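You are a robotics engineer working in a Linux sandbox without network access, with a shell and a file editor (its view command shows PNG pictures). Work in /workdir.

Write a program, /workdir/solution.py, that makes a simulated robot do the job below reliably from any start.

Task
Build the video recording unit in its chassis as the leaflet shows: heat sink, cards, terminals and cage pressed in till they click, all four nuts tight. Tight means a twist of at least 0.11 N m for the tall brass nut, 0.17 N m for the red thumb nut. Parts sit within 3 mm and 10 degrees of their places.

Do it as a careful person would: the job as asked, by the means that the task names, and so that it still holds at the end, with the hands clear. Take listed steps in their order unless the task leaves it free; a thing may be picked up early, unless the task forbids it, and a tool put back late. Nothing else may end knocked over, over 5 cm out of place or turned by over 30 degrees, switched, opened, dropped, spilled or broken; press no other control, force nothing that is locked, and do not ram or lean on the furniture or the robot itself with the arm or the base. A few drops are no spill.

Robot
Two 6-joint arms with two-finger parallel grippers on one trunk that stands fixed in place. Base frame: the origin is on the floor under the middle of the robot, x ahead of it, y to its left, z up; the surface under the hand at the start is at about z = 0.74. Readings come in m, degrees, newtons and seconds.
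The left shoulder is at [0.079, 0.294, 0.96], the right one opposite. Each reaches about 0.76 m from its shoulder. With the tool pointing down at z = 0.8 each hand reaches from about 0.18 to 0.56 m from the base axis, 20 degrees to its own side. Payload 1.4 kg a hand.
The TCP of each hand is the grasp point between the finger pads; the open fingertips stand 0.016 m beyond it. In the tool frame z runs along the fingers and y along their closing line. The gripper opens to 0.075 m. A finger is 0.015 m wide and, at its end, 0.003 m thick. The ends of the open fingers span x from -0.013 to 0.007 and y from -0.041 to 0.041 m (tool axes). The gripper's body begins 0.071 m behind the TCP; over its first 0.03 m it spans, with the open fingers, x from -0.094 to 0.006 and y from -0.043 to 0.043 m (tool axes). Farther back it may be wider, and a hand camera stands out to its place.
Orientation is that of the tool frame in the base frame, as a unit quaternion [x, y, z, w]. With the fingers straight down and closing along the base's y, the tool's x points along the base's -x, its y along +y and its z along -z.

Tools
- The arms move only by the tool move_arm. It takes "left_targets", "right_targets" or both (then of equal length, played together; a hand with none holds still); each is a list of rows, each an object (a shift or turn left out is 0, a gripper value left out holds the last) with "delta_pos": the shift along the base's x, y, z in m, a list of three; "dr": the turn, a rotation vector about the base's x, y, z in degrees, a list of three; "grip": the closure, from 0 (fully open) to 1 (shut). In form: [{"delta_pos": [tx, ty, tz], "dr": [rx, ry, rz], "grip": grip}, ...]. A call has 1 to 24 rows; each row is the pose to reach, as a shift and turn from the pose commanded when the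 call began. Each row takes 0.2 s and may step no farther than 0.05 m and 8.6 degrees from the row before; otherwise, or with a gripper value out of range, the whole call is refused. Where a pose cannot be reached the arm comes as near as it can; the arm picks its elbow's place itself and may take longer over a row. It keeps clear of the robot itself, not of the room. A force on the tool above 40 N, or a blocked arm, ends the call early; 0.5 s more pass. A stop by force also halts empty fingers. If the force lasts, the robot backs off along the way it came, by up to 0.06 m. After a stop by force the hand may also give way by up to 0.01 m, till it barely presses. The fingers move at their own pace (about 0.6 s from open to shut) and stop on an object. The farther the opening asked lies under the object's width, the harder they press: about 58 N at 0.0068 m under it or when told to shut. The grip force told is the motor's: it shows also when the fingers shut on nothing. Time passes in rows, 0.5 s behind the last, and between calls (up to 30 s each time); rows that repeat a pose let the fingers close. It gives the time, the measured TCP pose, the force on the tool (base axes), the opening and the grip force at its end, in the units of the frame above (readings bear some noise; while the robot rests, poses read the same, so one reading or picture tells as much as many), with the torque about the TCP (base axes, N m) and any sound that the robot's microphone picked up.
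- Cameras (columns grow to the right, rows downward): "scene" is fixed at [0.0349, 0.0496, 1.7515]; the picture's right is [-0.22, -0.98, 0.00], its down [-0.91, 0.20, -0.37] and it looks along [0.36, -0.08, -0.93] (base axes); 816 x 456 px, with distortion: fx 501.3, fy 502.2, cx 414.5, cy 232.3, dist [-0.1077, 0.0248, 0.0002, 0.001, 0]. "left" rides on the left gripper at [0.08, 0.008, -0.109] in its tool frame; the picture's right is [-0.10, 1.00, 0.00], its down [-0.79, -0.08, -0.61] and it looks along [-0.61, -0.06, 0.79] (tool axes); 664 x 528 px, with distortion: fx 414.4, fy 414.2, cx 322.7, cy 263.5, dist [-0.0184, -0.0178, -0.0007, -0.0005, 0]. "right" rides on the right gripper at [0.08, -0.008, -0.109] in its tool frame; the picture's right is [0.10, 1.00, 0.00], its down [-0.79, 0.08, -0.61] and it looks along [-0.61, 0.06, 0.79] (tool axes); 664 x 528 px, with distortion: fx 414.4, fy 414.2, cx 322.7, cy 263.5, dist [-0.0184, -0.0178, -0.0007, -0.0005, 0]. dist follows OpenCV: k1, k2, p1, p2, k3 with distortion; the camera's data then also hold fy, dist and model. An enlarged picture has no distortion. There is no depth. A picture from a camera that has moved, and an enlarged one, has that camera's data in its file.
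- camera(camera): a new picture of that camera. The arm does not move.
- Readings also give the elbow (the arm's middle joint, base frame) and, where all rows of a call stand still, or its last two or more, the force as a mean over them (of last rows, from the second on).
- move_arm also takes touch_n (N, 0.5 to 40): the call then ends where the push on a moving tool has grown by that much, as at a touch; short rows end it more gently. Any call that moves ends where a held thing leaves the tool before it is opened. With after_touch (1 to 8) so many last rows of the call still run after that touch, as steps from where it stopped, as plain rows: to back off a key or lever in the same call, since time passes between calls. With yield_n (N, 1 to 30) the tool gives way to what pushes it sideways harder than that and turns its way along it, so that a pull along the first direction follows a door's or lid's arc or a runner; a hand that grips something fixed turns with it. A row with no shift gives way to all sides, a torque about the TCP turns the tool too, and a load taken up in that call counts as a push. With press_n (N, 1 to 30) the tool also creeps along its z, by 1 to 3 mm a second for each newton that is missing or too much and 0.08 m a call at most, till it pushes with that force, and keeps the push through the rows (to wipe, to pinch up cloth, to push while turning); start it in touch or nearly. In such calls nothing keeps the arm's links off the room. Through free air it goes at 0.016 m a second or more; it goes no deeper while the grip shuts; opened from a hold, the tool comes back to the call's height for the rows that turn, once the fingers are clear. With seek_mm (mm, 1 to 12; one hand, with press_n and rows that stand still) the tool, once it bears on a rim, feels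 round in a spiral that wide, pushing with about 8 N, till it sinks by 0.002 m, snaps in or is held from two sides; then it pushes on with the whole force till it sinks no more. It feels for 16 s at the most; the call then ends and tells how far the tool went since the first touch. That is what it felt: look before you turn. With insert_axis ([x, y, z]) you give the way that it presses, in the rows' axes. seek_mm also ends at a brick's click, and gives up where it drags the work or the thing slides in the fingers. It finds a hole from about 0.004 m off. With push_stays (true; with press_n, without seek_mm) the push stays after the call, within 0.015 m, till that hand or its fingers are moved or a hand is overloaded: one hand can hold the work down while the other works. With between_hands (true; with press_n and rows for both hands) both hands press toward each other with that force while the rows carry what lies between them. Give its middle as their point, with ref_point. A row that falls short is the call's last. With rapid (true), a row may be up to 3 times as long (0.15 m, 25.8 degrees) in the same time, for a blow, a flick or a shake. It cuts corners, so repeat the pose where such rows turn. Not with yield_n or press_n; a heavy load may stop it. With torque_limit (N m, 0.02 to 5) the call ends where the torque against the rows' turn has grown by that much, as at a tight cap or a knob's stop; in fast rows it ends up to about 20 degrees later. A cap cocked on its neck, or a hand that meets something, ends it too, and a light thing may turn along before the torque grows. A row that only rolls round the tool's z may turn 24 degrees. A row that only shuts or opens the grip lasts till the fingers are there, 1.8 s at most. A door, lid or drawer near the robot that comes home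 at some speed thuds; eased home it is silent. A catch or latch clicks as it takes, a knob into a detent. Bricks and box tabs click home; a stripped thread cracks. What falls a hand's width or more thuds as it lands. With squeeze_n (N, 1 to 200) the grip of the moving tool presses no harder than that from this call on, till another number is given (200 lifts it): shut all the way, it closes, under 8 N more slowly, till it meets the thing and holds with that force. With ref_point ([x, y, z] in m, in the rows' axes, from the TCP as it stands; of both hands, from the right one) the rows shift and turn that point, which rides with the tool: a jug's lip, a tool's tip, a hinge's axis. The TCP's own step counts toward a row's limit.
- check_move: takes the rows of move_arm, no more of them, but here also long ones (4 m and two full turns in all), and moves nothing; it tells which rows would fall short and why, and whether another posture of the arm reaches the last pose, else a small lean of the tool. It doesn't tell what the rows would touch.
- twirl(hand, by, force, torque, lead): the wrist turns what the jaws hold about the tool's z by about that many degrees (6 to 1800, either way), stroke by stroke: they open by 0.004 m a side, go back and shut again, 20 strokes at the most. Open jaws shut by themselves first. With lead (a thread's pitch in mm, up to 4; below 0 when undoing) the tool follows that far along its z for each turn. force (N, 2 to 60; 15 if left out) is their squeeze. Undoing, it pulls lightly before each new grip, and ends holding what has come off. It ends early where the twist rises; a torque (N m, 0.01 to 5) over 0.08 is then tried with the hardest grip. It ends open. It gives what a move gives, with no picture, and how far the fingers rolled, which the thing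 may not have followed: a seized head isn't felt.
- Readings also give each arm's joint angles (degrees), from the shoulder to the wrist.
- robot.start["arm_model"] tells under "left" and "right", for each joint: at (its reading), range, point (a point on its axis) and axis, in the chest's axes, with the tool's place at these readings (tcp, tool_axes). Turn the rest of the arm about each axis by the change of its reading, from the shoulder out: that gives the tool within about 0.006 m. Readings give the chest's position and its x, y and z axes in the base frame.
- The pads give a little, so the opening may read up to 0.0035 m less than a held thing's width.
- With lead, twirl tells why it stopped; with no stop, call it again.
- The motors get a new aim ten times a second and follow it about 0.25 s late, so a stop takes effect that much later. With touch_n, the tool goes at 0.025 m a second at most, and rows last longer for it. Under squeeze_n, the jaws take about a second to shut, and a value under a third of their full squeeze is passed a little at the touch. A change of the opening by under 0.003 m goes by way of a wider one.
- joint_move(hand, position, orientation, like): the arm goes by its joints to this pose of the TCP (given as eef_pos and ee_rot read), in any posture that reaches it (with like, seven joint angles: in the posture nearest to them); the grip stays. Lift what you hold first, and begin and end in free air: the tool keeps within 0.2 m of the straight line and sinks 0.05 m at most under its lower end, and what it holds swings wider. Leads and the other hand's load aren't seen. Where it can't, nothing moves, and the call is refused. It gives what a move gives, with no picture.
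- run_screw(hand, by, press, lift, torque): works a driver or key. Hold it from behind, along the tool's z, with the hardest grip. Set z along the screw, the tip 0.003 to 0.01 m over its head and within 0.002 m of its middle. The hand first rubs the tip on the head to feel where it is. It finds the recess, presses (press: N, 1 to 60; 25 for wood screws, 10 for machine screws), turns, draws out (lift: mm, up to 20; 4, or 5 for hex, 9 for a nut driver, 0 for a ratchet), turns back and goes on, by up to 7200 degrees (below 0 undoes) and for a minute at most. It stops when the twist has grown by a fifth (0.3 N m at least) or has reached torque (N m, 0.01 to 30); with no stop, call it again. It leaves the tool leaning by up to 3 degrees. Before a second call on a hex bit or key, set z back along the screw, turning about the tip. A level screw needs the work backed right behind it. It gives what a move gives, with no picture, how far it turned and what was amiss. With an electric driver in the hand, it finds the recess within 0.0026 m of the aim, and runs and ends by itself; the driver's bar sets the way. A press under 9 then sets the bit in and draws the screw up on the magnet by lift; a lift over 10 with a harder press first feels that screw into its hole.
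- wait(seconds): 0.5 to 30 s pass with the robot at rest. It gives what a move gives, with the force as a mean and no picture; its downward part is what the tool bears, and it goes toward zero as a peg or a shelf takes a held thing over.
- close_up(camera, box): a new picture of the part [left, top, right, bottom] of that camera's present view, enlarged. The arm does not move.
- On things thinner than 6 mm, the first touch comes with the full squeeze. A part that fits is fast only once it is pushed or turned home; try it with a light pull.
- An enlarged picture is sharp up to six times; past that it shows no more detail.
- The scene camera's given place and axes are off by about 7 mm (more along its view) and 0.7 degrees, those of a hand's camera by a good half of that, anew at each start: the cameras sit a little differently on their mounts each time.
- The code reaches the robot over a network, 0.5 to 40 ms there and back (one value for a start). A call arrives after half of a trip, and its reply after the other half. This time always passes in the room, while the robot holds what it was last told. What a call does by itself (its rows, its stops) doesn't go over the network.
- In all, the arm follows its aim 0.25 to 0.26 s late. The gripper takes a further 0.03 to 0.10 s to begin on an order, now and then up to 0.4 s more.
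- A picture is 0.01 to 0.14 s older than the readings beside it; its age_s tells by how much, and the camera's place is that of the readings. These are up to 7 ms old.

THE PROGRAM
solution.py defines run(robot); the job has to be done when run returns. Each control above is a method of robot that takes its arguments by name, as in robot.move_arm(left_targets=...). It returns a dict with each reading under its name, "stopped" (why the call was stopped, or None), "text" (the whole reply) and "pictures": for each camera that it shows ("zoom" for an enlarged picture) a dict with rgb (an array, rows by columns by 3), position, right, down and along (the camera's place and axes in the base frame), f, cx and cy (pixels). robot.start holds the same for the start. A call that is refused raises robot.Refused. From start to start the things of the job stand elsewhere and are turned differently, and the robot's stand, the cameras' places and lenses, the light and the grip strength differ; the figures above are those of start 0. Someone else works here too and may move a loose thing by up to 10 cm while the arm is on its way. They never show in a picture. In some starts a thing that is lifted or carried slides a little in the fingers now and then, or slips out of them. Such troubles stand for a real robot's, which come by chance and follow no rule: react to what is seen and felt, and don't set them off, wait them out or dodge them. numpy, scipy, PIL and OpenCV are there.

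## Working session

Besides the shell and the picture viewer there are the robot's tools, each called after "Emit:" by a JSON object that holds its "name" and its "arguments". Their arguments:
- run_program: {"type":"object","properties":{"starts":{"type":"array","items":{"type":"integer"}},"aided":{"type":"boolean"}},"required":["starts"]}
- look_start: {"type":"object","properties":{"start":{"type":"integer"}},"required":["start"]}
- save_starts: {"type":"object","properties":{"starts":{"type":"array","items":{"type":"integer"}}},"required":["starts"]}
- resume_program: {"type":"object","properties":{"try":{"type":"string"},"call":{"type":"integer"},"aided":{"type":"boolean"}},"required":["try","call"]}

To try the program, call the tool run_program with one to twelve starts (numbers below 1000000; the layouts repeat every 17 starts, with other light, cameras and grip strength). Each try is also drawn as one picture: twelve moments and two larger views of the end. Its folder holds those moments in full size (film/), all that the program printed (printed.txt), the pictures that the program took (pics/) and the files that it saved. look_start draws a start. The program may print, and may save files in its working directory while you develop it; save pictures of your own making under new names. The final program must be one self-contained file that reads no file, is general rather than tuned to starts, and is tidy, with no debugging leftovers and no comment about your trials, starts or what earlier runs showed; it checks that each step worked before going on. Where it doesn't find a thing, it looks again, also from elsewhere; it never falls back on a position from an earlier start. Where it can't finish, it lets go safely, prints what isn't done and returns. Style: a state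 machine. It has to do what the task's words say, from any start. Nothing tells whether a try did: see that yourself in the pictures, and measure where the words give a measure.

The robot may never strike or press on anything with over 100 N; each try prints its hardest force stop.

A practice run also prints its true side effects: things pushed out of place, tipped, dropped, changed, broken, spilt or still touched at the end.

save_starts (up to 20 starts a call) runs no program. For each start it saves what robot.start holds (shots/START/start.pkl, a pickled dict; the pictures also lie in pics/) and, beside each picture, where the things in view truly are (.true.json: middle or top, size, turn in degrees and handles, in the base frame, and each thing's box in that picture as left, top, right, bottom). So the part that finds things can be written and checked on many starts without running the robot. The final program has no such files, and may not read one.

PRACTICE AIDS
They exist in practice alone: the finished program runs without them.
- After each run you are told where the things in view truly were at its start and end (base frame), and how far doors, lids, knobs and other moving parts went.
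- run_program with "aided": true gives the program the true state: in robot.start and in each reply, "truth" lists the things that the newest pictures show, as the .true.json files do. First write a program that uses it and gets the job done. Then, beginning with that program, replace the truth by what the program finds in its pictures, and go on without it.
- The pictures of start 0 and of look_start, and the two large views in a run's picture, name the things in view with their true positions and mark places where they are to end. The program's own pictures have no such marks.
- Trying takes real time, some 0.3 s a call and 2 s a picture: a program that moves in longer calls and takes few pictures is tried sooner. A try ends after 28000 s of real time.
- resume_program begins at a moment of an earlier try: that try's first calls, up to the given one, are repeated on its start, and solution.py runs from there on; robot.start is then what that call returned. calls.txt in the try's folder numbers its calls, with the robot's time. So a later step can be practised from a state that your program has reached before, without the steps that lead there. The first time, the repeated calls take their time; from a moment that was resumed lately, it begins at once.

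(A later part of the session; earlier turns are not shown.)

```bash
cd /workdir && cat src/f_arm.py src/g_motion.py src/h_sight.py
```

```text
# --------------------------------------------------------------------------------------------------------- arm

STIFFNESS = np.radians([80.0, 80, 80, 10, 10, 10]) * 1000
FRICTION = np.array([0.15, 0.46, 0.27, 0.22, 0.18, 0.22])
SCATTER = np.array([0.12, 0.2, 0.4, 0.35, 0.17, 0.17])
ROW_SHIFT, ROW_TURN, ROWS = 47.0, 8.2, 24

# What is learnt of an arm: joint offsets, how three joints bend, the kit's shift and turn, the tool's shift and turn.
USUAL_BEND = (0.6, 0.0, 0.85)
ERROR_SPREAD = np.array([1, 1.5, 1.5, 3, 3, 4, 0.5, 0.4, 0.5, 15, 15, 8, 0.6, 0.6, 1, 0.7, 0.7, 0.7, 0.3, 0.3, 0.3])
KIT_NEAR = np.array([535.0, 0.0, 750.0])
UNEXPLAINED = np.diag(np.r_[0.7, 0.7, 0.7, 0.18, 0.18, 0.18] ** 2)


def difference(A, B):
    """The shift of the origin and the turn that lead from pose B to pose A."""
    return np.r_[A[:3, 3] - B[:3, 3], spin_of(A[:3, :3] @ B[:3, :3].T)]


def displaced(T, step):
    """The pose that differs from T by that much."""
    return pose(T[:3, 3] + step[:3], spin(step[3:]) @ T[:3, :3])


class Trouble(Exception):
    """A step did not go as planned."""


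class Calibration:
    """Where the tool truly is in the world for given joint readings, learnt from sightings of the kit."""

    def __init__(self, side, kit):
        self.side, self.sightings = side, []
        self.guess = np.r_[np.zeros(6), USUAL_BEND, kit[:3, 3] - KIT_NEAR, spin_of(kit), np.zeros(6)]
        self.errors, self.spread = self.guess, np.diag(ERROR_SPREAD ** 2)

    @staticmethod
    def frames(errors):
        return pose(KIT_NEAR + errors[9:12], spin(errors[12:15])), pose(errors[15:18], spin(errors[18:21]))

    @staticmethod
    def bend(q, errors):
        lever = np.sin(np.radians(np.cumsum(q[..., 1:4], -1)))
        extra = np.zeros(np.shape(q)) + errors[:6]
        extra[..., 1:4] += errors[6:9] * (lever - (0.5, 0.9, 0.3))
        return extra

    def tool(self, q, errors=None):
        errors = self.errors if errors is None else errors
        kit, tip = self.frames(errors)
        return inv(kit) @ chain(self.side, q + self.bend(q, errors))[0] @ tip

    def readings(self, T):
        """The joint readings at which the tool is at these world poses."""
        kit, tip = self.frames(self.errors)
        true = joints(self.side, kit @ T @ inv(tip))
        q = true - self.bend(true - self.errors[:6], self.errors)
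        q[..., 2] = np.where(true[..., 2] < JOINT_LOW[2] - 4, np.minimum(true[..., 2], q[..., 2]), q[..., 2])
        return q

    def rates(self, q):
        here = self.tool(q)
        return np.array([difference(self.tool(q, self.errors + d), here) for d in 0.1 * np.eye(len(self.errors))]).T / 0.1

    def doubt(self, q):
        """The covariance of the tool's pose."""
        J = self.rates(q)
        return J @ self.spread @ J.T + UNEXPLAINED

    def learn(self, q, T, info):
        """Takes in a sighting of the tool at T. One that disagrees with all the others counts for little."""
        noise = 4 * np.linalg.inv(info + trust(100, 30)) + UNEXPLAINED
        self.sightings = self.sightings[:12] + self.sightings[12:][-45:] + [[q, T, noise, None]]
        for _ in range(4 if len(self.sightings) < 6 else 1):
            for sighting in self.sightings:
                if len(self.sightings) < 6 or sighting[3] is None:
                    sighting[3] = self.rates(sighting[0])
            misses = np.array([difference(T, self.tool(q)) for q, T, _, _ in self.sightings])
            noises, J = (np.array([sighting[k] for sighting in self.sightings]) for k in (2, 3))
            for again in range(4):
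                JW = J.transpose(0, 2, 1) @ np.linalg.inv(noises)
                self.spread = np.linalg.inv(np.diag(ERROR_SPREAD ** -2) + (JW @ J).sum(0))
                step = self.spread @ ((self.guess - self.errors) / ERROR_SPREAD ** 2 + np.einsum("kij,kj->i", JW, misses))
                rest = (misses - J @ step)[..., None]
                odd = (rest * np.linalg.solve(noises - J @ self.spread @ J.transpose(0, 2, 1), rest)).sum((1, 2))
                if len(odd) < 4 or odd.max() < 35:
                    break
                noises[odd.argmax()] *= 30
            self.errors = self.errors + step


class Arm:
    """One arm. aim is the pose last commanded and read the pose last read, both in the base frame.
    The aim is reckoned so that the tool comes to it with its load; sag is what the load takes."""

    def __init__(self, robot, side, kit):
        self.robot, self.side = robot, side
        self.calibration = Calibration(side, kit)
        self.local = HERE
        self.note(robot.start)
        self.aim = self.read
        self.told_mount = inv(self.read) @ View(robot.start["pictures"][side]).told
        self.mount = self.told_mount
        self.opening, self.load, self.anchor = WIDEST, None, None
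        self.heard, self.whites, self.wary = "", [], 0.0
        self.sag, self.slipped = np.zeros(6), False

    def call(self, control, **arguments):
        reply = getattr(self.robot, control)(**arguments)
        self.heard += str(reply.get("heard") or "")
        return reply

    def note(self, reply):
        def value(name):
            return np.asarray(reply[f"{self.side}_{name}"], float)

        self.read = pose(1000 * value("eef_pos"), Rotation.from_quat(value("ee_rot")).as_matrix())
        self.q, self.width = joints(self.side, self.read), 1000 * float(value("width"))
        self.force, self.moment, self.squeeze = value("force"), value("moment"), float(value("gripper_force"))

    def steady(self):
        """Reads the pose anew till two readings agree."""
        for _ in range(3):
            before = self.read
            self.note(self.call("wait", seconds=0.5))
            if gap(before, self.read)[0] < 1.5:
                break
            debug("UNSTEADY", self.side, (self.q - joints(self.side, before)).round(1), difference(self.read, before).round(1))  #d

    @property
    def T(self):
        """The tool's pose in the world."""
        return self.local @ self.calibration.tool(self.q)

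    @property
    def known(self):
        return len(self.calibration.sightings) >= 3 and len(self.whites) > 0

    @property
    def white(self):
        """The shades in which the hand's camera shows the mat."""
        return np.median(self.whites, 0)

    def readings(self, T):
        return self.calibration.readings(inv(self.local) @ T)

    def reach(self, poses):
        """The leeway that the joints and the trunk leave at these world poses; negative where the arm cannot go."""
        q = self.readings(poses)
        spare = leeway(q)
        some = spare > 0
        if some.any():
            spare[some] = np.minimum(spare[some], 2 * (trunk_room(self.side, q[some]) - self.wary) - 2.5)
        return spare

    def shell(self):
        """The hand with what it holds."""
        hand = hand_shell(self.side, self.width)
        if self.load is None:
            return hand
        return np.vstack([hand, shell_of(apply(self.load.T, self.load.model.skin), 0)])

    def cover(self):
        """What hides things from the hand's camera."""
        T = self.T
        return [(hand_cover(round(self.width * 2) / 2), T)] + ([(self.load.model, T @ self.load.T)] if self.load else [])

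    def send(self, aims, openings=None, **options):
        """Plays the aims as rows, each with its opening of the fingers. Tells whether they all ran."""
        openings = np.clip(np.broadcast_to(self.opening if openings is None else openings, len(aims)), 0, WIDEST)
        self.opening, lag = float(openings[-1]), difference(self.read, self.aim)
        for k in range(0, len(aims), ROWS):
            steps = [difference(T, self.aim) for T in aims[k:k + ROWS]]
            rows = [{"delta_pos": (s[:3] / 1000).tolist(), "dr": s[3:].tolist(), "grip": float(1 - opening / WIDEST)}
                    for s, opening in zip(steps, openings[k:])]
            reply = self.call("move_arm", **{self.side + "_targets": rows}, **options)
            self.note(reply)
            self.wary = min(self.wary + 3 * ("robot's body" in reply["text"]), 9)
            trace(self, aims[k:k + ROWS])  #d
            self.aim, self.slipped = aims[k:k + ROWS][-1], "left the tool" in reply["text"]
            if reply["stopped"] or "out of reach" in reply["text"]:
                self.steady()
                self.aim, self.sag = self.read, np.zeros(6)
                return False
        if np.linalg.norm((difference(self.read, self.aim) - lag)[:3]) > 5:
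            self.steady()
        return True

    def follow(self, legs):
        """Moves the aim straight in joint space through the postures of each leg, easing in and out of the legs."""
        aims, start = [], joints(self.side, self.aim)
        for leg in legs:
            corners = np.vstack([start, leg])
            fine = np.vstack([corners[:1]] + [np.linspace(a, b, 7)[1:] for a, b in zip(corners, corners[1:])])
            poses = [chain(self.side, q)[0] for q in fine]
            run = np.cumsum([0] + [max(d / ROW_SHIFT, a / ROW_TURN, 1e-6) for d, a in map(gap, poses, poses[1:])])
            size = run[-1] * 1.03
            count = int(np.ceil(size + min(size, 2) / 2))
            speeds = np.minimum(np.minimum(np.arange(count), np.arange(count)[::-1]) / 2 + 0.5, 1)
            marks = run[-1] * np.cumsum(speeds) / speeds.sum()
            aims += [chain(self.side, q)[0] for q in np.array([np.interp(marks, run, column) for column in fine.T]).T]
            start = corners[-1]
        return self.send(aims + aims[-1:])

    def posture(self, T, force=(0, 0, 0), point=(0, 0, 0), twist=(0, 0, 0)):
        """The joint aims that hold the tool at T while a point of it pushes with a force (N) and twists (N mm)."""
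        q = self.readings(T)
        J = jacobian(self.side, q, apply(chain(self.side, q)[0], point))
        return q + (np.degrees(J[:3]).T @ force + J[3:].T @ twist) / STIFFNESS

    def rows(self, postures, lead=1.0):
        """The aims that lead through joint aims, each joint led by that share of its friction."""
        postures, aims = np.array(postures), [self.aim]
        earlier = np.vstack([np.tile(self.q, (4, 1)), postures])[:len(postures)]
        for q in postures + lead * FRICTION * np.tanh((postures - earlier) / SCATTER):
            last, goal = aims[-1], chain(self.side, q)[0]
            count = int(max(np.divide(gap(last, goal), (ROW_SHIFT, ROW_TURN)))) + 1
            aims += [blend(last, goal, (k + 1) / count) for k in range(count)]
        return aims[1:]

    def steer(self, postures, lead=1.0, rest=1):
        """Plays joint aims and then rests for some rows. Tells whether they all ran."""
        aims = self.rows(postures, lead)
        return self.send(aims + aims[-1:] * rest)

    def glide(self, goals, step=6.0, point=(0, 0, 0), force=(0, 0, 0)):
        """Moves a point of the tool straight from pose to pose, by about step mm a row."""
        postures = []
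        for start, goal in zip([self.T, *goals], goals):
            count = int(max(np.divide(gap(start, goal, point), (step, step)))) + 1
            postures += [self.posture(blend(start, goal, (k + 1) / count, point), force, point) for k in range(count)]
        if not self.steer(postures):
            raise Trouble("the arm was stopped")

    def miss(self, T, point=(0, 0, 0)):
        return apply(T, point) - apply(self.T, point)

    def learn_aim(self, T):
        """In free air, what the tool misses of a pose beyond its scatter is owed to the load or to a stop."""
        q = self.readings(T)
        share = 0.95 - 0.85 * np.exp(-np.sum(((q - self.q) / SCATTER) ** 2) / 40)
        miss = share * difference(self.read, chain(self.side, q)[0])
        self.aim, self.sag = displaced(self.aim, miss), self.sag + miss * (self.load is not None)

    def unload(self):
        self.aim, self.sag, self.load = displaced(self.aim, -self.sag), np.zeros(6), None

    def settle(self, T, within=(1.5, 1.5, 2.5), tries=3, point=(0, 0, 0)):
        """Glides to a pose in free air, again till it is there."""
        for _ in range(tries):
            self.glide([T], 8.0, point)
            self.learn_aim(T)
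            debug(f"   settle {self.miss(T, point).round(1)} {gap(T, self.T)[1]:.1f}")  #d
            if (np.abs(self.miss(T, point)) < within).all() and gap(T, self.T)[1] < 1.0:
                break

    def open(self, opening):
        self.send([self.aim], opening, squeeze_n=200)

    def close(self, force):
        self.send([self.aim], 0, squeeze_n=force)

    def frame_round(self, points, least=110):
        """The corners of the part of the camera's view that shows some world points."""
        q = apply(inv(self.T @ self.mount), points)
        pixels = HAND_CENTRE + HAND_FOCUS * q[:, :2] / np.maximum(q[:, 2:], 1)
        half = HAND_SIZE / 2 * np.clip((np.ptp(pixels, axis=0) / HAND_SIZE).max(), least / HAND_SIZE[0], 1)
        middle = np.clip((pixels.min(0) + pixels.max(0)) / 2, half, HAND_SIZE - half)
        return np.r_[middle - half, middle + half].round().astype(int).tolist()

    def picture(self, points=None):
        """A picture of the hand's camera at rest, enlarged to these world points if any are given."""
        for _ in range(3):
            if points is None:
                view = View(self.call("camera", camera=self.side)["pictures"][self.side])
            else:
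                view = View(self.call("close_up", camera=self.side, box=self.frame_round(points))["pictures"]["zoom"])
            if gap(view.told, self.read @ self.told_mount)[0] < 1.3:
                break
            debug("MOVED", self.side, difference(view.told, self.read @ self.told_mount).round(1))  #d
            self.steady()
        view.T = self.T @ self.mount
        return view

# ------------------------------------------------------------------------------------------------------ motion

PARK = np.array([45.0, -5, 95, 75, 0, 0])
TRANSIT_ROOM, LEEWAY, SMALL_PARTS_TOP = 11.0, 2.5, 40.0


def raised(side, q, height):
    """The posture that holds the tool so much higher, or as near to that as the joints allow."""
    if height <= 0:
        return q
    q = joints(side, shifted(chain(side, q)[0], height * Z))
    q = q + max(JOINT_LOW[2] + LEEWAY - q[2], 0) * np.array([0, -0.5, 1, -0.5, 0, 0])
    return np.clip(q, JOINT_LOW + LEEWAY, JOINT_HIGH - LEEWAY)


def passage(arm, relief, shell, a, b, floor):
    """The least room that the hand has on the straight way between two postures, also over a level floor."""
    count = int(np.abs((b - a) * (1, 1, 0.7, 0.5, 0.4, 0.3)).sum() / 1.6) + 2
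    trunk = trunk_room(arm.side, np.linspace(a, b, count))
    if trunk.min() < min(arm.wary + 2, trunk[0] - 0.5, trunk[-1] - 0.5):
        return -np.inf
    poses = np.array([arm.local @ arm.calibration.tool(q) for q in np.linspace(a, b, count)])
    return min(relief.room(poses, shell).min(), (poses[:, 2, :3] @ shell[:, :3].T + poses[:, 2, 3:]).min() - floor)


def route(arm, relief, goal):
    """Postures that lead to the goal: up, across and down, as low as there is room."""
    shell, ends = arm.shell(), (arm.q, goal)
    poses = np.array([arm.local @ arm.calibration.tool(q) for q in ends])
    tight = np.minimum(relief.room(poses, shell), 2) - 2.5
    floor = SMALL_PARTS_TOP if np.linalg.norm(poses[0, :2, 3] - poses[1, :2, 3]) > 70 else -np.inf
    inner = [np.r_[q[0] * share + PARK[0] * SIDES[arm.side] * (1 - share), PARK[1:4], q[4:] * share]
             for share in (1, 0.6) for q in [(arm.q + goal) / 2]]
    for middle, level in itertools.product([None] + inner, (-np.inf, 50, 75, 100, 125, 150, 175, 210, 250)):
        up, down = ([raised(arm.side, q, h) for h in np.linspace(0, lift, 2 + int(lift // 70))] if lift > 0 else [q]
                    for q, lift in zip(ends, np.maximum(level - poses[:, 2, 3], 0)))
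        across = [up[-1], down[-1]] if middle is None else [up[-1], middle, down[-1]]
        legs = [(across, TRANSIT_ROOM, floor), (up, tight[0], -np.inf), (down, tight[1], -np.inf)]
        if all(passage(arm, relief, shell, a, b, low) >= least for leg, least, low in legs for a, b in zip(leg, leg[1:])):
            return [leg for leg in (up[1:], across[1:], down[-2::-1]) if leg]
    raise Trouble("no free way for the arm")


def travel(arm, relief, goal):
    """Takes the arm to a posture or a world pose."""
    goal = goal if goal.ndim == 1 else arm.readings(goal)
    if np.abs(goal - arm.q).max() > 0.8 and not arm.follow(route(arm, relief, goal)):
        raise Trouble("the arm was stopped on its way")


def vantages(arm, targets, distances, rng, slant=45):
    """Tool poses that the arm can take and from which its camera sees a target just past the fingertips."""
    count = len(targets)
    sight = arm.mount[:3, :3] @ unit([0, -0.22, 1])
    facing = np.degrees(np.arctan2(*(targets[:, :2] + KIT_NEAR[:2] - SHOULDER[:2] * (1, SIDES[arm.side])).T[::-1]))
    R = (Rotation.from_rotvec(np.outer(facing + rng.uniform(-120, 120, count), Z), degrees=True)
         * Rotation.from_rotvec(np.outer(angle(sight, Z) - rng.uniform(0, slant, count), Y), degrees=True)
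         * Rotation.from_matrix(DOWN)
         * Rotation.from_rotvec(np.outer(rng.uniform(-50, 50, count), sight), degrees=True)).as_matrix()
    poses = np.tile(HERE, (count, 1, 1))
    poses[:, :3, :3] = R
    poses[:, :3, 3] = targets - R @ arm.mount[:3, 3] - rng.uniform(*distances, (count, 1)) * (R @ sight)
    return poses[arm.reach(poses) > 2 * LEEWAY]


@functools.lru_cache(16)
def open_sky(side, width):
    """Which directions (every fourth pixel) the hand leaves free for its camera, with a margin."""
    eye = at(80, 8 * SIDES[side], -109)
    R = spin(5.7 * SIDES[side] * Z) @ spin(-37.6 * Y) @ spin(90 * Z)
    pixels = np.stack(np.meshgrid(*(np.arange(2, n, 4) for n in HAND_SIZE)), -1)
    rays = np.dstack([(pixels - HAND_CENTRE) / HAND_FOCUS, np.ones(pixels.shape[:2])]) @ R.T
    return ~hand_cover(width).hides(eye, eye + 300 * rays.reshape(-1, 3), 3.0).reshape(pixels.shape[:2])


def in_picture(arm, poses, points):
    """For each tool pose and each point: whether the hand's camera sees it past the fingers."""
    camera = poses @ arm.told_mount
    q = (points - camera[:, None, :3, 3]) @ camera[:, :3, :3]
    pixels = HAND_CENTRE + HAND_FOCUS * q[..., :2] / np.maximum(q[..., 2:], 1)
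    inside = ((pixels > 20) & (pixels < HAND_SIZE - 20)).all(-1)
    u, v = np.moveaxis(np.clip(pixels, 0, HAND_SIZE - 1).astype(int) // 4, -1, 0)
    return inside & open_sky(arm.side, round(arm.width))[v, u]

# ------------------------------------------------------------------------------------------- sightings of the kit

FINGER_BOX = [175, 150, 495, 404]
KIT_FOUND = 0.42


def find_kit(view):
    """The pose of the mat with the chassis in a picture of the scene camera (base frame)."""
    grid = [pose(KIT_NEAR + (x, y, 0), spin(a * Z)) for x in range(-120, 121, 60) for y in range(-150, 151, 60)
            for a in (-4, 0, 4)]
    starts = [pose(view.on_level(view.pixels(T[:3, 3]), KIT_NEAR[2]), T[:3, :3])
              for _, T in slide(KIT, view, grid, 36, 4, most=500)[:5]]
    return max((fit(KIT, [view], T, trust((20, 20, 8), (0.7, 0.7, 4)), (5, 3, 2)) for T in starts), key=lambda f: f.score)


def measure_mount(arm):
    """Learns how the hand's camera truly sits, from the outline of the fingers at two openings."""
    eye, found = arm.told_mount[:3, 3], None
    for opening in (22, WIDEST):
        arm.open(opening)
        view = View(arm.robot.close_up(camera=arm.side, box=FINGER_BOX)["pictures"]["zoom"], arm.told_mount)
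        model = finger_outlines(arm.width)
        model.middle = np.zeros(3)
        if found is None:
            starts = slide(model, view, [pose(d * arm.told_mount[:3, 2]) for d in range(-12, 13, 3)], 14, 0.6)[:4]
            found = max((fit(model, [view], T, trust(5, 0.4), (1.5, 1, 0.6, 0.4, 0.25), about=eye, anchor=HERE)
                         for _, T in starts), key=lambda f: f.score)
        else:
            found = fit(model, [view], found.T, found.info, (1, 0.6, 0.4, 0.25), about=apply(found.T, eye))
    arm.mount = inv(found.T) @ arm.told_mount
    return found.score


def register(arm, views, covers, model=KIT):
    """Corrects the arm's calibration by the fixed things in pictures taken from one pose. Gives the fit's score."""
    arm.local = HERE
    T = arm.T
    for view in views[::-1]:
        view.T = T @ arm.mount
    eye, sight, covers = view.T[:3, 3], view.T[:3, 2], [*arm.cover(), *covers]
    doubt = arm.calibration.doubt(arm.q)
    prior = np.linalg.inv(6 * doubt)
    turn = np.sqrt(np.trace(doubt[3:, 3:]) / 3)
    shift = np.hypot(np.sqrt(np.trace(doubt[:3, :3]) / 3), 4 * turn)
    best = fit(model, views, HERE, prior, (1.6, 1, 0.6, 0.4), covers, T[:3, 3], most=300) if shift < 3 else Fit(HERE)
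    if best.score < KIT_FOUND + 0.08 and (shift > 3 or best.count > 150):
        turns, depths = (step * np.arange(-n, n + 1) for step, n in ((2.5, min(int(1.8 * turn), 6)), (18, int(shift > 7))))
        poses = [shifted(turned(HERE, a * sight, eye), d * sight) for a in turns for d in depths]
        for _, start in slide(model, view, poses, np.clip(5 * shift, 28, 85), 3, covers, 200)[:4]:
            found = fit(model, views, start, prior / 6, (4, 2.5, 1.5, 1, 0.6, 0.4), covers, T[:3, 3], HERE, 300)
            best = max(best, found, key=lambda f: f.score)
            if best.score > KIT_FOUND + 0.15:
                break
    true = inv(best.T) @ T
    miss = difference(true, T)
    odd = miss @ np.linalg.solve(doubt, miss) > 60
    debug(f"  register {best.score:.2f} n{best.count} shift {shift:.1f} miss {miss.round(1)}", "ODD" * int(odd))  #d
    if best.score < KIT_FOUND + 0.1 * odd or best.count < (250 if odd or shift > 5 else 60):
        return 0.0
    arm.calibration.learn(arm.q, true, best.seen)
    modelled = arm.calibration.tool(arm.q)
    rest = np.linalg.solve(best.seen + np.linalg.inv(UNEXPLAINED), best.seen @ difference(true, modelled))
    arm.local = shifted(turned(HERE, rest[3:], modelled[:3, 3]), rest[:3])
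    for view in views:
        view.T = arm.T @ arm.mount
    return best.score


def chassis_vantage(arm, relief, earlier, rng):
    """A tool pose from which the camera sees much of the kit, with a posture unlike the earlier ones."""
    targets = rng.uniform((-70, -40, 0), (0, 70, 0), (900, 3))
    poses = vantages(arm, targets, (240, 360), rng, 48)[:150]
    poses = poses[relief.room(poses, arm.shell()) > TRANSIT_ROOM]
    q = arm.readings(poses)
    novelty = np.min([np.linalg.norm(q - other, axis=1) for other in earlier] + [np.full(len(q), 45)], 0)
    return poses[np.argmax(in_picture(arm, poses, KIT.edges()[0][::15]).mean(1) * novelty)]
```

```bash
cd /workdir && cat src/i_search.py; cat src/j_bench.py
```

```text
# ---------------------------------------------------------------------------------------------- finding the parts

CELLS, SHIFTS, FINE, SPINS = 10, 8, 4, 24
HALF_TURN = [np.eye(3), spin(180 * Z)]
SYMMETRIES = {"heat sink": HALF_TURN, "power card": HALF_TURN, "memory card": HALF_TURN, "filter": HALF_TURN,
              "terminal": HALF_TURN, "cage": HALF_TURN, "disk": HALF_TURN, "coin cell": HALF_TURN,
              "fan": [R @ spin(a * X) for R in HALF_TURN for a in (0, 90, 180, 270)]}
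ROUND = {"brass nut": Z, "red nut": Z, "coin cell": Y}
ALWAYS_UPRIGHT = ("board", "lid")


def facing(direction):
    """A rotation whose z axis is the given direction."""
    return spin(swing(Z, direction))


def sight_lines(kind):
    """Directions from which a part looks different (its own frame)."""
    if kind in ROUND:
        return [spin(a * X) @ Z for a in range(0, 181, 12)]
    k = np.arange(170) + 0.5
    z = 1 - 2 * k / len(k)
    lines = np.c_[np.sqrt(1 - z * z)[:, None] * np.c_[np.cos(2.39996 * k), np.sin(2.39996 * k)], z]
    merit = np.array([lines @ R.T @ (0.3, 0.5, 0.8) for R in SYMMETRIES.get(kind, HALF_TURN[:1])])
    return lines[(merit[0] > merit.max(0) - 0.12) & ((z > 0.2) | (kind not in ALWAYS_UPRIGHT))]


@functools.lru_cache(3)
def templates(kind):
    """Rotations of a part relative to a camera, and for each the edges and colours that it shows, cell by cell."""
    model, side = MODELS[kind], 2 * CELLS + 3
    cell, distance = model.radius / CELLS, max(280, 4 * model.radius)
    grid = np.array([(u, v, 0) for u in np.arange(-CELLS, CELLS, 0.7) for v in np.arange(-CELLS, CELLS, 0.7)])
    rotations, blocks = [], []
    turns = np.array([spin(a * Z) for a in np.arange(SPINS) * 360 / SPINS])
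    for line in sight_lines(kind):
        R, eye = facing(-line), model.middle + distance * line
        p, t = model.outline(eye)
        keep = ~model.hides(eye, p)
        p, t = (p[keep] - model.middle) @ R, t[keep] @ R
        names = model.colours_seen(eye, model.middle + cell * grid @ R.T)
        places = np.vstack([p * distance / (distance + p[:, 2:]) / cell, grid[names != ""]])
        weights = np.r_[np.hypot(t[:, 0], t[:, 1]) * model.step / cell, np.full(len(places) - len(p), 0.49)]
        normals = np.arctan2(t[:, 0], -t[:, 1]) / np.pi + 2 * np.arange(SPINS)[:, None] / SPINS
        planes = np.c_[np.round(normals * DIRECTIONS).astype(int) % DIRECTIONS,
                       np.tile([DIRECTIONS + COLOURS.index(n) for n in names[names != ""]], (SPINS, 1))]
        u, v = np.clip(np.round(places @ turns[:, :2].transpose(0, 2, 1)).astype(int) + CELLS + 1, 0, side - 1).T
        rows = np.broadcast_to(np.arange(SPINS)[:, None], planes.shape)
        block_ = sparse.csr_matrix((np.tile(weights, SPINS).astype(np.float32),
                                    (rows.ravel(), ((planes * side + v.T) * side + u.T).ravel())),
                                   (SPINS, (DIRECTIONS + len(COLOURS)) * side * side))
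        block_.data = np.minimum(block_.data, np.where(block_.indices < DIRECTIONS * side * side, 1, 2)).astype(np.float32)
        blocks.append(block_)
        rotations.append(turns @ R.T)
    return np.vstack(rotations), sparse.vstack(blocks).tocsr()


def hidden(view, pixels, covers, depth):
    """Which pixels are outside the picture or show one of the covers nearer than depth."""
    eye, ends = view.T[:3, 3], view.T[:3, 3] + depth * view.rays(pixels)
    result = ~view.inside(pixels, 0)
    for model, T in covers:
        result |= model.hides(apply(inv(T), eye), apply(inv(T), ends), model.halo)
    return result


def rough_poses(kind, view, place, covers, white, count):
    """The poses near a place that best explain the edges and colours there, whichever way up."""
    model, eye = MODELS[kind], view.T[:3, 3]
    cell, distance, side = model.radius / CELLS, np.linalg.norm(place - eye), 2 * (CELLS + SHIFTS) + 3
    R = view.T[:3, :3] @ facing(view.T[:3, :3].T @ (place - eye))
    patch_ = view.redrawn(R, FINE * distance / cell, FINE * side)
    J = patch_.tensor(0)
    planes = [edge_strength(J, k * np.pi / DIRECTIONS) for k in range(DIRECTIONS)]
    planes = [cv2.dilate(p, np.ones((5, 5))) for p in planes]
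    planes = np.dstack([p - 0.15 - 0.5 * cv2.blur(p, (31, 31)) for p in planes] + [COLOUR_WEIGHT * colour_odds(patch_.rgb, white)])
    planes = planes.reshape(side, FINE, side, FINE, -1).mean((1, 3))
    centres = FINE * np.stack(np.meshgrid(np.arange(side), np.arange(side)), -1).reshape(-1, 2) + (FINE - 1) / 2
    pixels = view.pixels(eye + 100 * patch_.rays(centres))
    planes[hidden(view, pixels, covers, (place - eye) @ view.T[:3, 2]).reshape(side, side)] = 0
    windows = np.lib.stride_tricks.sliding_window_view(planes.transpose(2, 0, 1), (2 * SHIFTS + 1,) * 2, (1, 2))
    rotations, matrix = templates(kind)
    scores = matrix @ windows.reshape(-1, (2 * SHIFTS + 1) ** 2).astype(np.float32)
    rotations, best = R @ rotations, scores.max(1)
    lean = np.degrees(np.arccos(np.clip(np.abs(rotations[:, 2]).max(1), 0, 1)))
    merit = best - 0.004 * best.max() * np.maximum(lean - 8, 0)
    if kind in ALWAYS_UPRIGHT:
        merit[rotations[:, 2, 2] < 0.85] = -np.inf
    poses = []
    while len(poses) < count and np.isfinite(merit.max()):
        k = merit.argmax()
        dv, du = np.divmod(scores[k].argmax(), 2 * SHIFTS + 1)
        middle = place + cell * R @ (du - SHIFTS, dv - SHIFTS, 0)
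        poses.append(pose(middle - rotations[k] @ model.middle, rotations[k]))
        merit[likeness(kind, rotations, rotations[k]) < 22] = -np.inf
    return poses


def likeness(kind, rotations, R):
    """The angle between each of a stack of rotations and R, apart from turns that leave the part the same."""
    twins = np.array([R @ S for S in SYMMETRIES.get(kind, HALF_TURN[:1])])
    if kind in ROUND:
        cosines = (rotations @ ROUND[kind]) @ (twins @ ROUND[kind]).T
    else:
        cosines = (np.einsum("...ij,kij->...k", rotations, twins) - 1) / 2
    return np.degrees(np.arccos(np.clip(cosines.max(-1), -1, 1)))


def lowered(model, T, way, base):
    """The pose moved along a direction till the part touches the mat, the table or a level base."""
    for _ in range(3):
        points = apply(T, model.skin)
        T = shifted(T, -way / way[2] * np.percentile(points[:, 2] - np.maximum(ground(points), base), 1))
    return T


def levelled(kind, T):
    """The nearest pose in which the part lies square, and the angle to it."""
    model, up = MODELS[kind], T[2, :3]
    ups = [sign * axis for axis in np.eye(3) for sign in (1, -1)]
    if kind in ROUND:
        ups = [ROUND[kind], -ROUND[kind], unit(up - (up @ ROUND[kind]) * ROUND[kind] + 1e-9 * X)]
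    turn = swing(T[:3, :3] @ max(ups, key=lambda axis: axis @ up), Z)
    return turned(T, turn, apply(T, model.middle)), np.linalg.norm(turn)


def colour_match(model, T, view, covers, white):
    """The mean odds of the model's colours where it shows, and that area in squared radii and as a share."""
    eye, middle = view.T[:3, 3], apply(T, model.middle)
    steps = np.linspace(-1, 1, 41) * model.radius
    points = middle + np.stack(np.meshgrid(steps, steps, [0]), -1).reshape(-1, 3) @ facing(middle - eye).T
    names = model.colours_seen(apply(inv(T), eye), apply(inv(T), points))
    pixels = view.pixels(points[names != ""])
    shown = ~hidden(view, pixels, covers, (middle - eye) @ view.T[:3, 2])
    if shown.sum() < 10:
        return 0.0, 0.0, 0.0
    u, v = np.round(pixels[shown]).astype(int).T
    odds = colour_odds(view.smooth()[v, u][None], white)[0]
    odds = odds[np.arange(len(u)), [COLOURS.index(n) for n in names[names != ""][shown]]]
    return float(odds.mean()), len(u) / 400, float(shown.mean())


def judged(model, found, view, covers, white):
    """Adds to a fit how well the colours agree, which share of the part shows, and a merit to compare fits by."""
    found.colour, area, found.shown = colour_match(model, found.T, view, covers, white)
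    length = found.count * model.step / model.radius * max(len(model.edges()[0]) / 750, 1)
    found.merit = CELLS * (found.score - 0.3) * length + COLOUR_WEIGHT * CELLS ** 2 * found.colour * area
    return found


def blurs_for(model):
    return tuple(np.geomspace(model.radius / CELLS, max(0.22, model.radius / 150), 5))


def refined(kind, view, T, covers, white, base):
    """Fits a part that lies loose, square on the ground if the picture allows that."""
    model, eye = MODELS[kind], view.T[:3, 3]
    blurs = blurs_for(model)
    T = lowered(model, T, apply(T, model.middle) - eye, base)
    found = fit(model, [view], T, trust((10, 10, 3), 15), blurs, covers, most=250)
    square, lean = levelled(kind, found.T)
    if lean < 25:
        square = lowered(model, square, apply(square, model.middle) - eye, base)
        prior = trust((5, 5, 3 if base > 0 else 0.5), (0.4, 0.4, 10))
        square = fit(model, [view], square, prior, blurs[2 * (lean < 4):], covers, most=250)
        found = square if square.score > found.score - 0.03 else found
    return judged(model, found, view, covers, white)


def confirmed(model, view, T, covers, white):
    """Fits a part closely to a pose that is already well known."""
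    return judged(model, fit(model, [view], T, trust(1.5, 2), blurs_for(model)[2:], covers), view, covers, white)


def right_way_round(view, T, covers):
    """The lid's pose or the same turned by half, whichever has the holes where the picture shows them."""
    def holes(T):
        p, t = along(MODELS["lid"].marks, 0.7)
        pixels, normals = image_normals(view, apply(T, p), t @ T[:3, :3].T)
        shown = ~hidden(view, pixels, covers, np.linalg.norm(apply(T, p[0]) - view.T[:3, 3]) - 30)
        shade = shades(view.rgb).mean(2)
        contrasts = []
        for ring_ in np.split(np.arange(len(p)), 2):
            if shown[ring_].all():
                (u, v), r = pixels[ring_].mean(0).round().astype(int), int(np.ptp(pixels[ring_], axis=0).max()) + 1
                around = shade[max(v - r, 0):v + r + 1, max(u - r, 0):u + r + 1]
                contrasts.append(np.abs(cv2.blur(around, (r // 3 + 1,) * 2) - np.median(around)).max())
        return min(contrasts, default=0.2)

    return max((T, T @ pose(R=HALF_TURN[1])), key=holes)


def convincing(found):
    return found.score > 0.64 and found.colour > 0.05 and found.shown > 0.55 and found.score + 0.3 * found.colour > 0.8


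def recognise(kind, view, place, covers, white, known=None, base=TABLE_Z):
    """The best fit of a part near a place. A known pose that still fits is only refined."""
    model, fits = MODELS[kind], []
    if known is not None:
        fits = [refined(kind, view, known, covers, white, base)]
        if fits[0].score > 0.7 and fits[0].colour > 0.05:
            return fits[0]
        best = max(fits[0], confirmed(model, view, known, covers, white), key=lambda found: found.score)
        if best.score > 0.6 and best.colour > 0.5 and gap(best.T, known, model.middle)[0] < 5:
            return best
    fits += [refined(kind, view, T, covers, white, base) for T in rough_poses(kind, view, place, covers, white, 7)]
    best = max(fits, key=lambda found: found.merit)
    if kind == "lid" and (known is None or gap(best.T, known)[0] > 8 or gap(best.T, known)[1] % 175 > 10):
        best.T = right_way_round(view, best.T, covers)
    elif kind == "lid" and gap(best.T, known)[1] > 90:
        best.T = best.T @ pose(R=HALF_TURN[1])
    return best

# ------------------------------------------------------------------------------------------- what lies where

# For each kind of part: how many there are, the colours that give it away and the least area (mm^2) of each.
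SIGNS = {"lid": (1, {"black": 6000}), "board": (1, {"pcb": 1500}), "cage": (1, {"teal": 1500}),
         "disk": (2, {"label": 2000}), "filter": (1, {"blue": 100}), "memory card": (1, {"blue": 150}),
         "power card": (1, {"red": 40, "yellow": 40}), "fan": (1, {"black": 200}), "heat sink": (1, {"steel": 150}),
         "coin cell": (1, {"steel": 50}), "terminal": (2, {"green": 60}), "brass nut": (2, {"brass": 60}),
         "red nut": (2, {"red": 100})}
KEPT_IN = {"disk a": "disk", "disk b": "disk", "filter": "filter", "memory card": "memory card", "coin cell": "coin cell"}
FIELD_CELL = 2.5
FIELD = np.stack(np.meshgrid(np.arange(-315, 150, FIELD_CELL), np.arange(-365, 430, FIELD_CELL), [0], indexing="ij"), -1)[:, :, 0]
CELLS_SEARCHED = FIELD[4::6, 4::6].reshape(-1, 3)
FOG = Model([box((-330, 140), (-380, 430), (0, 92), "fog")])
OFF_TABLE = Model([box((-900, TABLE_FRONT - 3), (-900, 900), (TABLE_Z - 2, TABLE_Z), "floor")])


class Thing:
    """A part, its pose in the world (in the tool's frame while it is held) and the eye that found it there.
    A part that is aloft may lie on other things, so that it takes two pictures to tell its height."""

    def __init__(self, kind, T, eye=None, aloft=False):
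        self.kind, self.T, self.eye, self.aloft = kind, T, eye, aloft
        self.seated = self.located = False

    @property
    def model(self):
        return MODELS[self.kind]

    @property
    def middle(self):
        return apply(self.T, self.model.middle)


def silhouettes(view, covers):
    """The pixels that these models take up."""
    mask = np.zeros(view.size[::-1], np.uint8)
    for model, T in covers:
        local = inv(view.T) @ T
        for solid in model.solids:
            q = apply(local, solid.corners)
            front, behind = q[q[:, 2] > 15], q[q[:, 2] <= 15]
            if len(front):
                a, b = np.repeat(front, len(behind), 0), np.tile(behind, (len(front), 1))
                q = np.vstack([front, a + (b - a) * (a[:, 2:] - 15) / (a[:, 2:] - b[:, 2:])])
                cv2.fillConvexPoly(mask, cv2.convexHull((view.centre + view.f * q[:, :2] / q[:, 2:]).astype(np.int32)), 1)
    return cv2.dilate(mask, np.ones((7, 7))) > 0


def on_field(view, image, z):
    """A picture's values at the cells of the field, taken at that height; 0 outside the picture."""
    return cv2.remap(np.float32(image), np.float32(view.pixels(FIELD + z * Z)), None, cv2.INTER_LINEAR)


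def leads(kind, view, odds, free, base=0.0, apart=1.7):
    """The places where the colours of a kind of part show, the likeliest first, so many of its radii apart."""
    model = MODELS[kind]
    z = base + min(model.high[2] / 2, 8 if model.radius < 60 else 40)
    size = int(1.3 * model.radius / FIELD_CELL) | 1
    strength = np.min([cv2.boxFilter(on_field(view, np.clip(2.5 * odds[..., COLOURS.index(colour)] - 0.75, 0, 1) * free, z),
                                     -1, (size, size), normalize=False) * FIELD_CELL ** 2 / area
                       for colour, area in SIGNS[kind][1].items()], 0)
    strength = cv2.blur(strength, (size // 2 | 1,) * 2)
    places = []
    while strength.max() > 1 and len(places) < 150:
        place = FIELD[np.unravel_index(strength.argmax(), strength.shape)]
        places.append(place + z * Z)
        strength[np.linalg.norm(FIELD - place, axis=2) < apart * model.radius] = 0
    return places


def around(place, radius):
    return place + radius * np.vstack([np.eye(3), -np.eye(3)])


def overlap(a, b):
    """Whether one part, as the eye that found it saw it, lies mostly within the outline of another."""
    return a.eye is not None and b.model.hides(apply(inv(b.T), a.eye), apply(inv(b.T) @ a.T, a.model.skin), 4).mean() > 0.7


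class Bench:
    """The parts that are known to lie on the table or to sit in the unit."""

    def __init__(self, kit):
        self.trunk = inv(kit)
        self.things = [Thing(kind, pose((*HOLDERS[holder][0], 0))) for holder, kind in KEPT_IN.items()]
        self.looks, self.misses, self.cache = [], [], {}

    def loose(self, kind):
        return [thing for thing in self.things if thing.kind == kind and not thing.seated]

    def missing(self, kind):
        return SIGNS[kind][0] - sum(thing.kind == kind for thing in self.things)

    def forget(self, thing):
        """A part is gone from its place, so what earlier pictures covered counts no more."""
        self.things, self.looks = [other for other in self.things if other is not thing], []

    def remembered(self, name, things, make):
        key = [(thing.kind, thing.T.tobytes()) for thing in things]
        if self.cache.get(name, [None])[0] != key:
            self.cache.pop(name, None)
            self.cache[name] = key, make([(thing.model, thing.T) for thing in things])
        return self.cache[name][1]

    def relief(self, but=None):
        return self.remembered(("relief", but is None), [thing for thing in self.things if thing is not but],
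                               lambda models: Relief([*models, (TRUNK, self.trunk)]))

    def fog(self):
        """The relief to keep to while parts may lie anywhere."""
        return self.remembered("fog", [thing for thing in self.things if thing.seated],
                               lambda models: Relief([*models, (FOG, HERE), (TRUNK, self.trunk)]))

    def unit(self):
        """The mat and the chassis with what has been built in."""
        def joined(models):
            return Model(KIT.solids + [solid.moved(T) for model, T in models for solid in model.solids],
                         [apply(T, mark) for model, T in models for mark in model.marks], 2.0)

        return self.remembered("unit", [thing for thing in self.things if thing.seated], joined)

    def covers(self, eye, place, radius, but=None):
        """The pieces of things that may stand between the eye and a ball."""
        covers = []
        for model, T in [(CHASSIS, HERE), (FIXTURES, HERE), (TRUNK_SEEN, self.trunk)] + [
                (thing.model, thing.T) for thing in self.things if thing is not but]:
            middles, way = apply(T, model.balls[0]) - eye, place - eye
            share = np.clip(middles @ way / (way @ way), 0, 1)
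            near = np.linalg.norm(middles - np.outer(share, way), axis=1) < model.balls[1] + radius * share + 3
            if near.any():
                covers.append((Model([solid for solid, keep in zip(model.solids, near) if keep], halo=0.4), T))
        return covers

    def look(self, arm, points=None):
        """A picture, enlarged to some points if any are given, with its pose corrected by the fixed things in sight."""
        view = arm.picture()
        views = [view] if points is None else [view, arm.picture(points)]
        score = register(arm, views, [(thing.model, thing.T) for thing in self.things if not thing.seated], self.unit())
        if score and len(arm.whites) < 5:
            plain = ~silhouettes(view, [*arm.cover(), (FIXTURES, HERE), *self.solid_things()])
            plain = (on_field(view, plain, 0) > 0.99) & (ground(FIELD) == 0)
            if plain.sum() > 1500:
                arm.whites.append(np.median(shades(on_field(view, view.rgb, 0)[plain]), 0))
        return views[-1], score

    def solid_things(self):
        return [(CHASSIS, HERE), (SURROUNDINGS, HERE), (TRUNK_SEEN, self.trunk)] + [(thing.model, thing.T) for thing in self.things]

    def base(self, place, radius, but=None):
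        """The height of what a part at this place would lie on, if that is not the mat or the table."""
        heights = self.relief(but).height(ring(place, 0.5 * radius))
        return float(np.median(heights)) if np.median(heights) > 2 else TABLE_Z

    def identify(self, arm, view, kind, place, known=None, base=TABLE_Z):
        """The best fit of a part near a place."""
        model = MODELS[kind]
        covers = arm.cover() + self.covers(view.T[:3, 3], place, 1.5 * model.radius, known)
        if known and known.located:
            found = confirmed(model, view, known.T, covers, arm.white)
        else:
            found = recognise(kind, view, place, covers, arm.white, known and known.T, base)
        snap(f"{kind} {found.score:.2f} c{found.colour:.2f} s{found.shown:.2f}", view, [(model, found.T)], covers)  #d
        return found

    def triangulate(self, thing, views, whites):
        """The best fit of a part to two pictures from different sides, at whatever height it lies."""
        model, starts = thing.model, [thing.T]
        covers = [self.covers(view.T[:3, 3], thing.middle, 1.5 * model.radius, thing) for view in views]
        for k, view in enumerate(views):
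            T = recognise(thing.kind, view, thing.middle, covers[k], whites[k], None, self.base(thing.middle, model.radius, thing)).T
            way = unit(apply(T, model.middle) - view.T[:3, 3])
            poses = [shifted(T, d * way) for d in np.arange(-21, 22, 1.5)]
            starts += [T for _, T in slide(model, views[1 - k], poses, 1.2, 0.6, covers[1 - k])[:1]]
        fits = [fit(model, views, T, trust(8, 10), blurs_for(model), covers[0] + covers[1]) for T in starts]
        best = max(fits, key=lambda found: found.score + 0.03 * (found is fits[0]))
        for k, view in enumerate(views):  #d
            snap(f"two views {best.score:.2f}", view, [(model, best.T)], covers[k])  #d
        return max((judged(model, copy.copy(best), *each) for each in zip(views, covers, whites)), key=lambda found: found.colour)

    def rummage(self, arm, view, kind, near):
        """Seeks a lost part on top of the unit, the holders and the other parts. Tells whether it was found."""
        radius = MODELS[kind].radius
        alike = [thing for thing in self.things if thing.kind == kind]
        taken = silhouettes(view, [*arm.cover(), (OFF_TABLE, HERE), (SURROUNDINGS, HERE), (TRUNK_SEEN, self.trunk)]
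                            + [(thing.model, thing.T) for thing in alike])
        level = max(self.base(near, 60), 0)
        places = leads(kind, view, colour_odds(view.smooth(), arm.white), ~taken, level, 1.0)
        for place in sorted(places, key=lambda place: np.linalg.norm((place - near)[:2]))[:24]:
            if in_picture(arm, arm.T[None], around(place, 0.5 * radius)).mean() > 0.6:
                base = self.base(place, radius)
                found = self.identify(arm, arm.picture(around(place, 1.5 * radius + 6)), kind, place, base=base)
                thing = Thing(kind, found.T, view.T[:3, 3], True)
                debug(f"  rummage {kind} at {place.round()}: {found.score:.2f} c{found.colour:.2f} s{found.shown:.2f}")  #d
                if convincing(found) and not self.refuted(thing) and not any(overlap(thing, other) for other in alike):
                    self.things.append(thing)
                    return True
        return False

    def refuted(self, thing):
        """Whether a closer look has shown twice that such a part does not lie there."""
        return sum(kind == thing.kind and np.linalg.norm(place - thing.middle) < 10 for kind, place in self.misses) > 1

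    def examine(self, arm, view):
        """Follows up the leads to missing parts in a picture, and notes what the picture has covered."""
        odds, zooms, open_leads = colour_odds(view.smooth(), arm.white), [], []
        taken = silhouettes(view, [*arm.cover(), (OFF_TABLE, HERE), *self.solid_things()])
        for kind in SIGNS:
            radius = MODELS[kind].radius
            for place in leads(kind, view, odds, ~taken)[:self.missing(kind) + 1] if self.missing(kind) > 0 else ():
                if self.missing(kind) == 0 or np.linalg.norm(place - view.T[:3, 3]) > 480 + radius:
                    continue
                if not in_picture(arm, arm.T[None], around(place, 0.5 * radius)).mean() > 0.6:
                    open_leads.append(place)
                    continue
                if not any(np.linalg.norm(place - spot) < 0.4 * size and 1 <= size / radius < 1.6 for spot, size, _ in zooms[-1:]):
                    zooms.append((place, radius, arm.picture(around(place, 1.5 * radius + 6))))
                found = self.identify(arm, zooms[-1][2], kind, place)
                debug(f"  lead {kind} at {place.round()}: {found.score:.2f} c{found.colour:.2f} s{found.shown:.2f}")  #d
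                if convincing(found) and self.admit(Thing(kind, found.T, view.T[:3, 3])):
                    taken |= silhouettes(view, [(MODELS[kind], found.T)])
                elif found.score > 0.5 and found.colour > 0.3:
                    open_leads.append(place)
        seen = self.in_sight(arm, arm.T[None])[0].astype(float)
        for place in open_leads:
            seen[np.linalg.norm(CELLS_SEARCHED - place, axis=1) < 25] = -1
        self.looks.append((view.T[:3, 3], seen))

    def admit(self, thing):
        """Takes a newly found part in, unless it is only a piece of a larger one."""
        if self.refuted(thing) or any(overlap(thing, other) for other in self.things if other.model.radius >= thing.model.radius):
            return False
        self.things = [other for other in self.things if other.seated or other.model.radius > thing.model.radius
                       or not overlap(other, thing)] + [thing]
        return True

    def in_sight(self, arm, poses):
        """For each tool pose: which cells the hand's camera sees from near and from above."""
        eyes, cells = (poses @ arm.mount)[:, :3, 3], CELLS_SEARCHED + 6 * Z
        way = eyes[:, None] - cells
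        distance = np.linalg.norm(way, axis=2)
        seen = in_picture(arm, poses, cells) & (distance < 470) & (way[..., 2] > 0.62 * distance)
        relief = self.relief()
        for eye, row in zip(eyes, seen):
            row[row] = relief.shows(eye, cells[row])
        return seen

    def best_vantage(self, arm, interest, rng):
        """The tool pose that shows most of the interesting cells from a new side, and how much that is."""
        interest = interest * (self.relief().height(CELLS_SEARCHED) < 16) + 1e-9
        for _, seen in self.looks:
            interest = interest * np.choose((seen + 1).astype(int), (2, 1, 0.12))
        interest = np.minimum(interest, 6)
        targets = CELLS_SEARCHED[rng.choice(len(interest), 700, p=interest / interest.sum())]
        poses = vantages(arm, targets, (240, 400), rng, 48)[:110]
        poses = poses[self.fog().room(poses, arm.shell()) > TRANSIT_ROOM]
        poses = poses[apply(inv(self.trunk), (poses @ arm.mount)[:, :3, 3])[:, 0] > 170]
        if not len(poses):
            return None, 0.0
        worth = self.in_sight(arm, poses) * interest
        eyes = (poses @ arm.mount)[:, :3, 3]
        for eye, seen in self.looks:
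            alike = np.exp(-np.linalg.norm(eyes - eye, axis=1) ** 2 / 110 ** 2)
            worth *= 1 - 0.9 * np.outer(alike, seen != 0)
        gain = worth.sum(1) / (1 + np.abs(arm.readings(poses) - arm.q).max(1) / 300)
        return poses[gain.argmax()], gain.max()

    def side_vantage(self, arm, place, radius, eyes, rng):
        """The tool pose that best shows a place from another side than the eyes did, and how good it is."""
        poses = vantages(arm, np.tile(place, (700, 1)), (180 + radius, 270 + 1.5 * radius), rng, 45)[:120]
        poses = poses[self.fog().room(poses, arm.shell()) > TRANSIT_ROOM]
        if not len(poses):
            return None, 0.0
        points, relief = around(place, 0.7 * radius), self.relief()
        worth = in_picture(arm, poses, points).mean(1) ** 2
        for k, eye in enumerate((poses @ arm.mount)[:, :3, 3]):
            worth[k] *= (0.1 + relief.shows(eye, points + 0.3 * radius * Z).mean()) * unit(eye - place)[2]
            worth[k] *= min([angle(eye - place, other - place) for other in eyes] + [45])
        return poses[worth.argmax()], worth.max()
```

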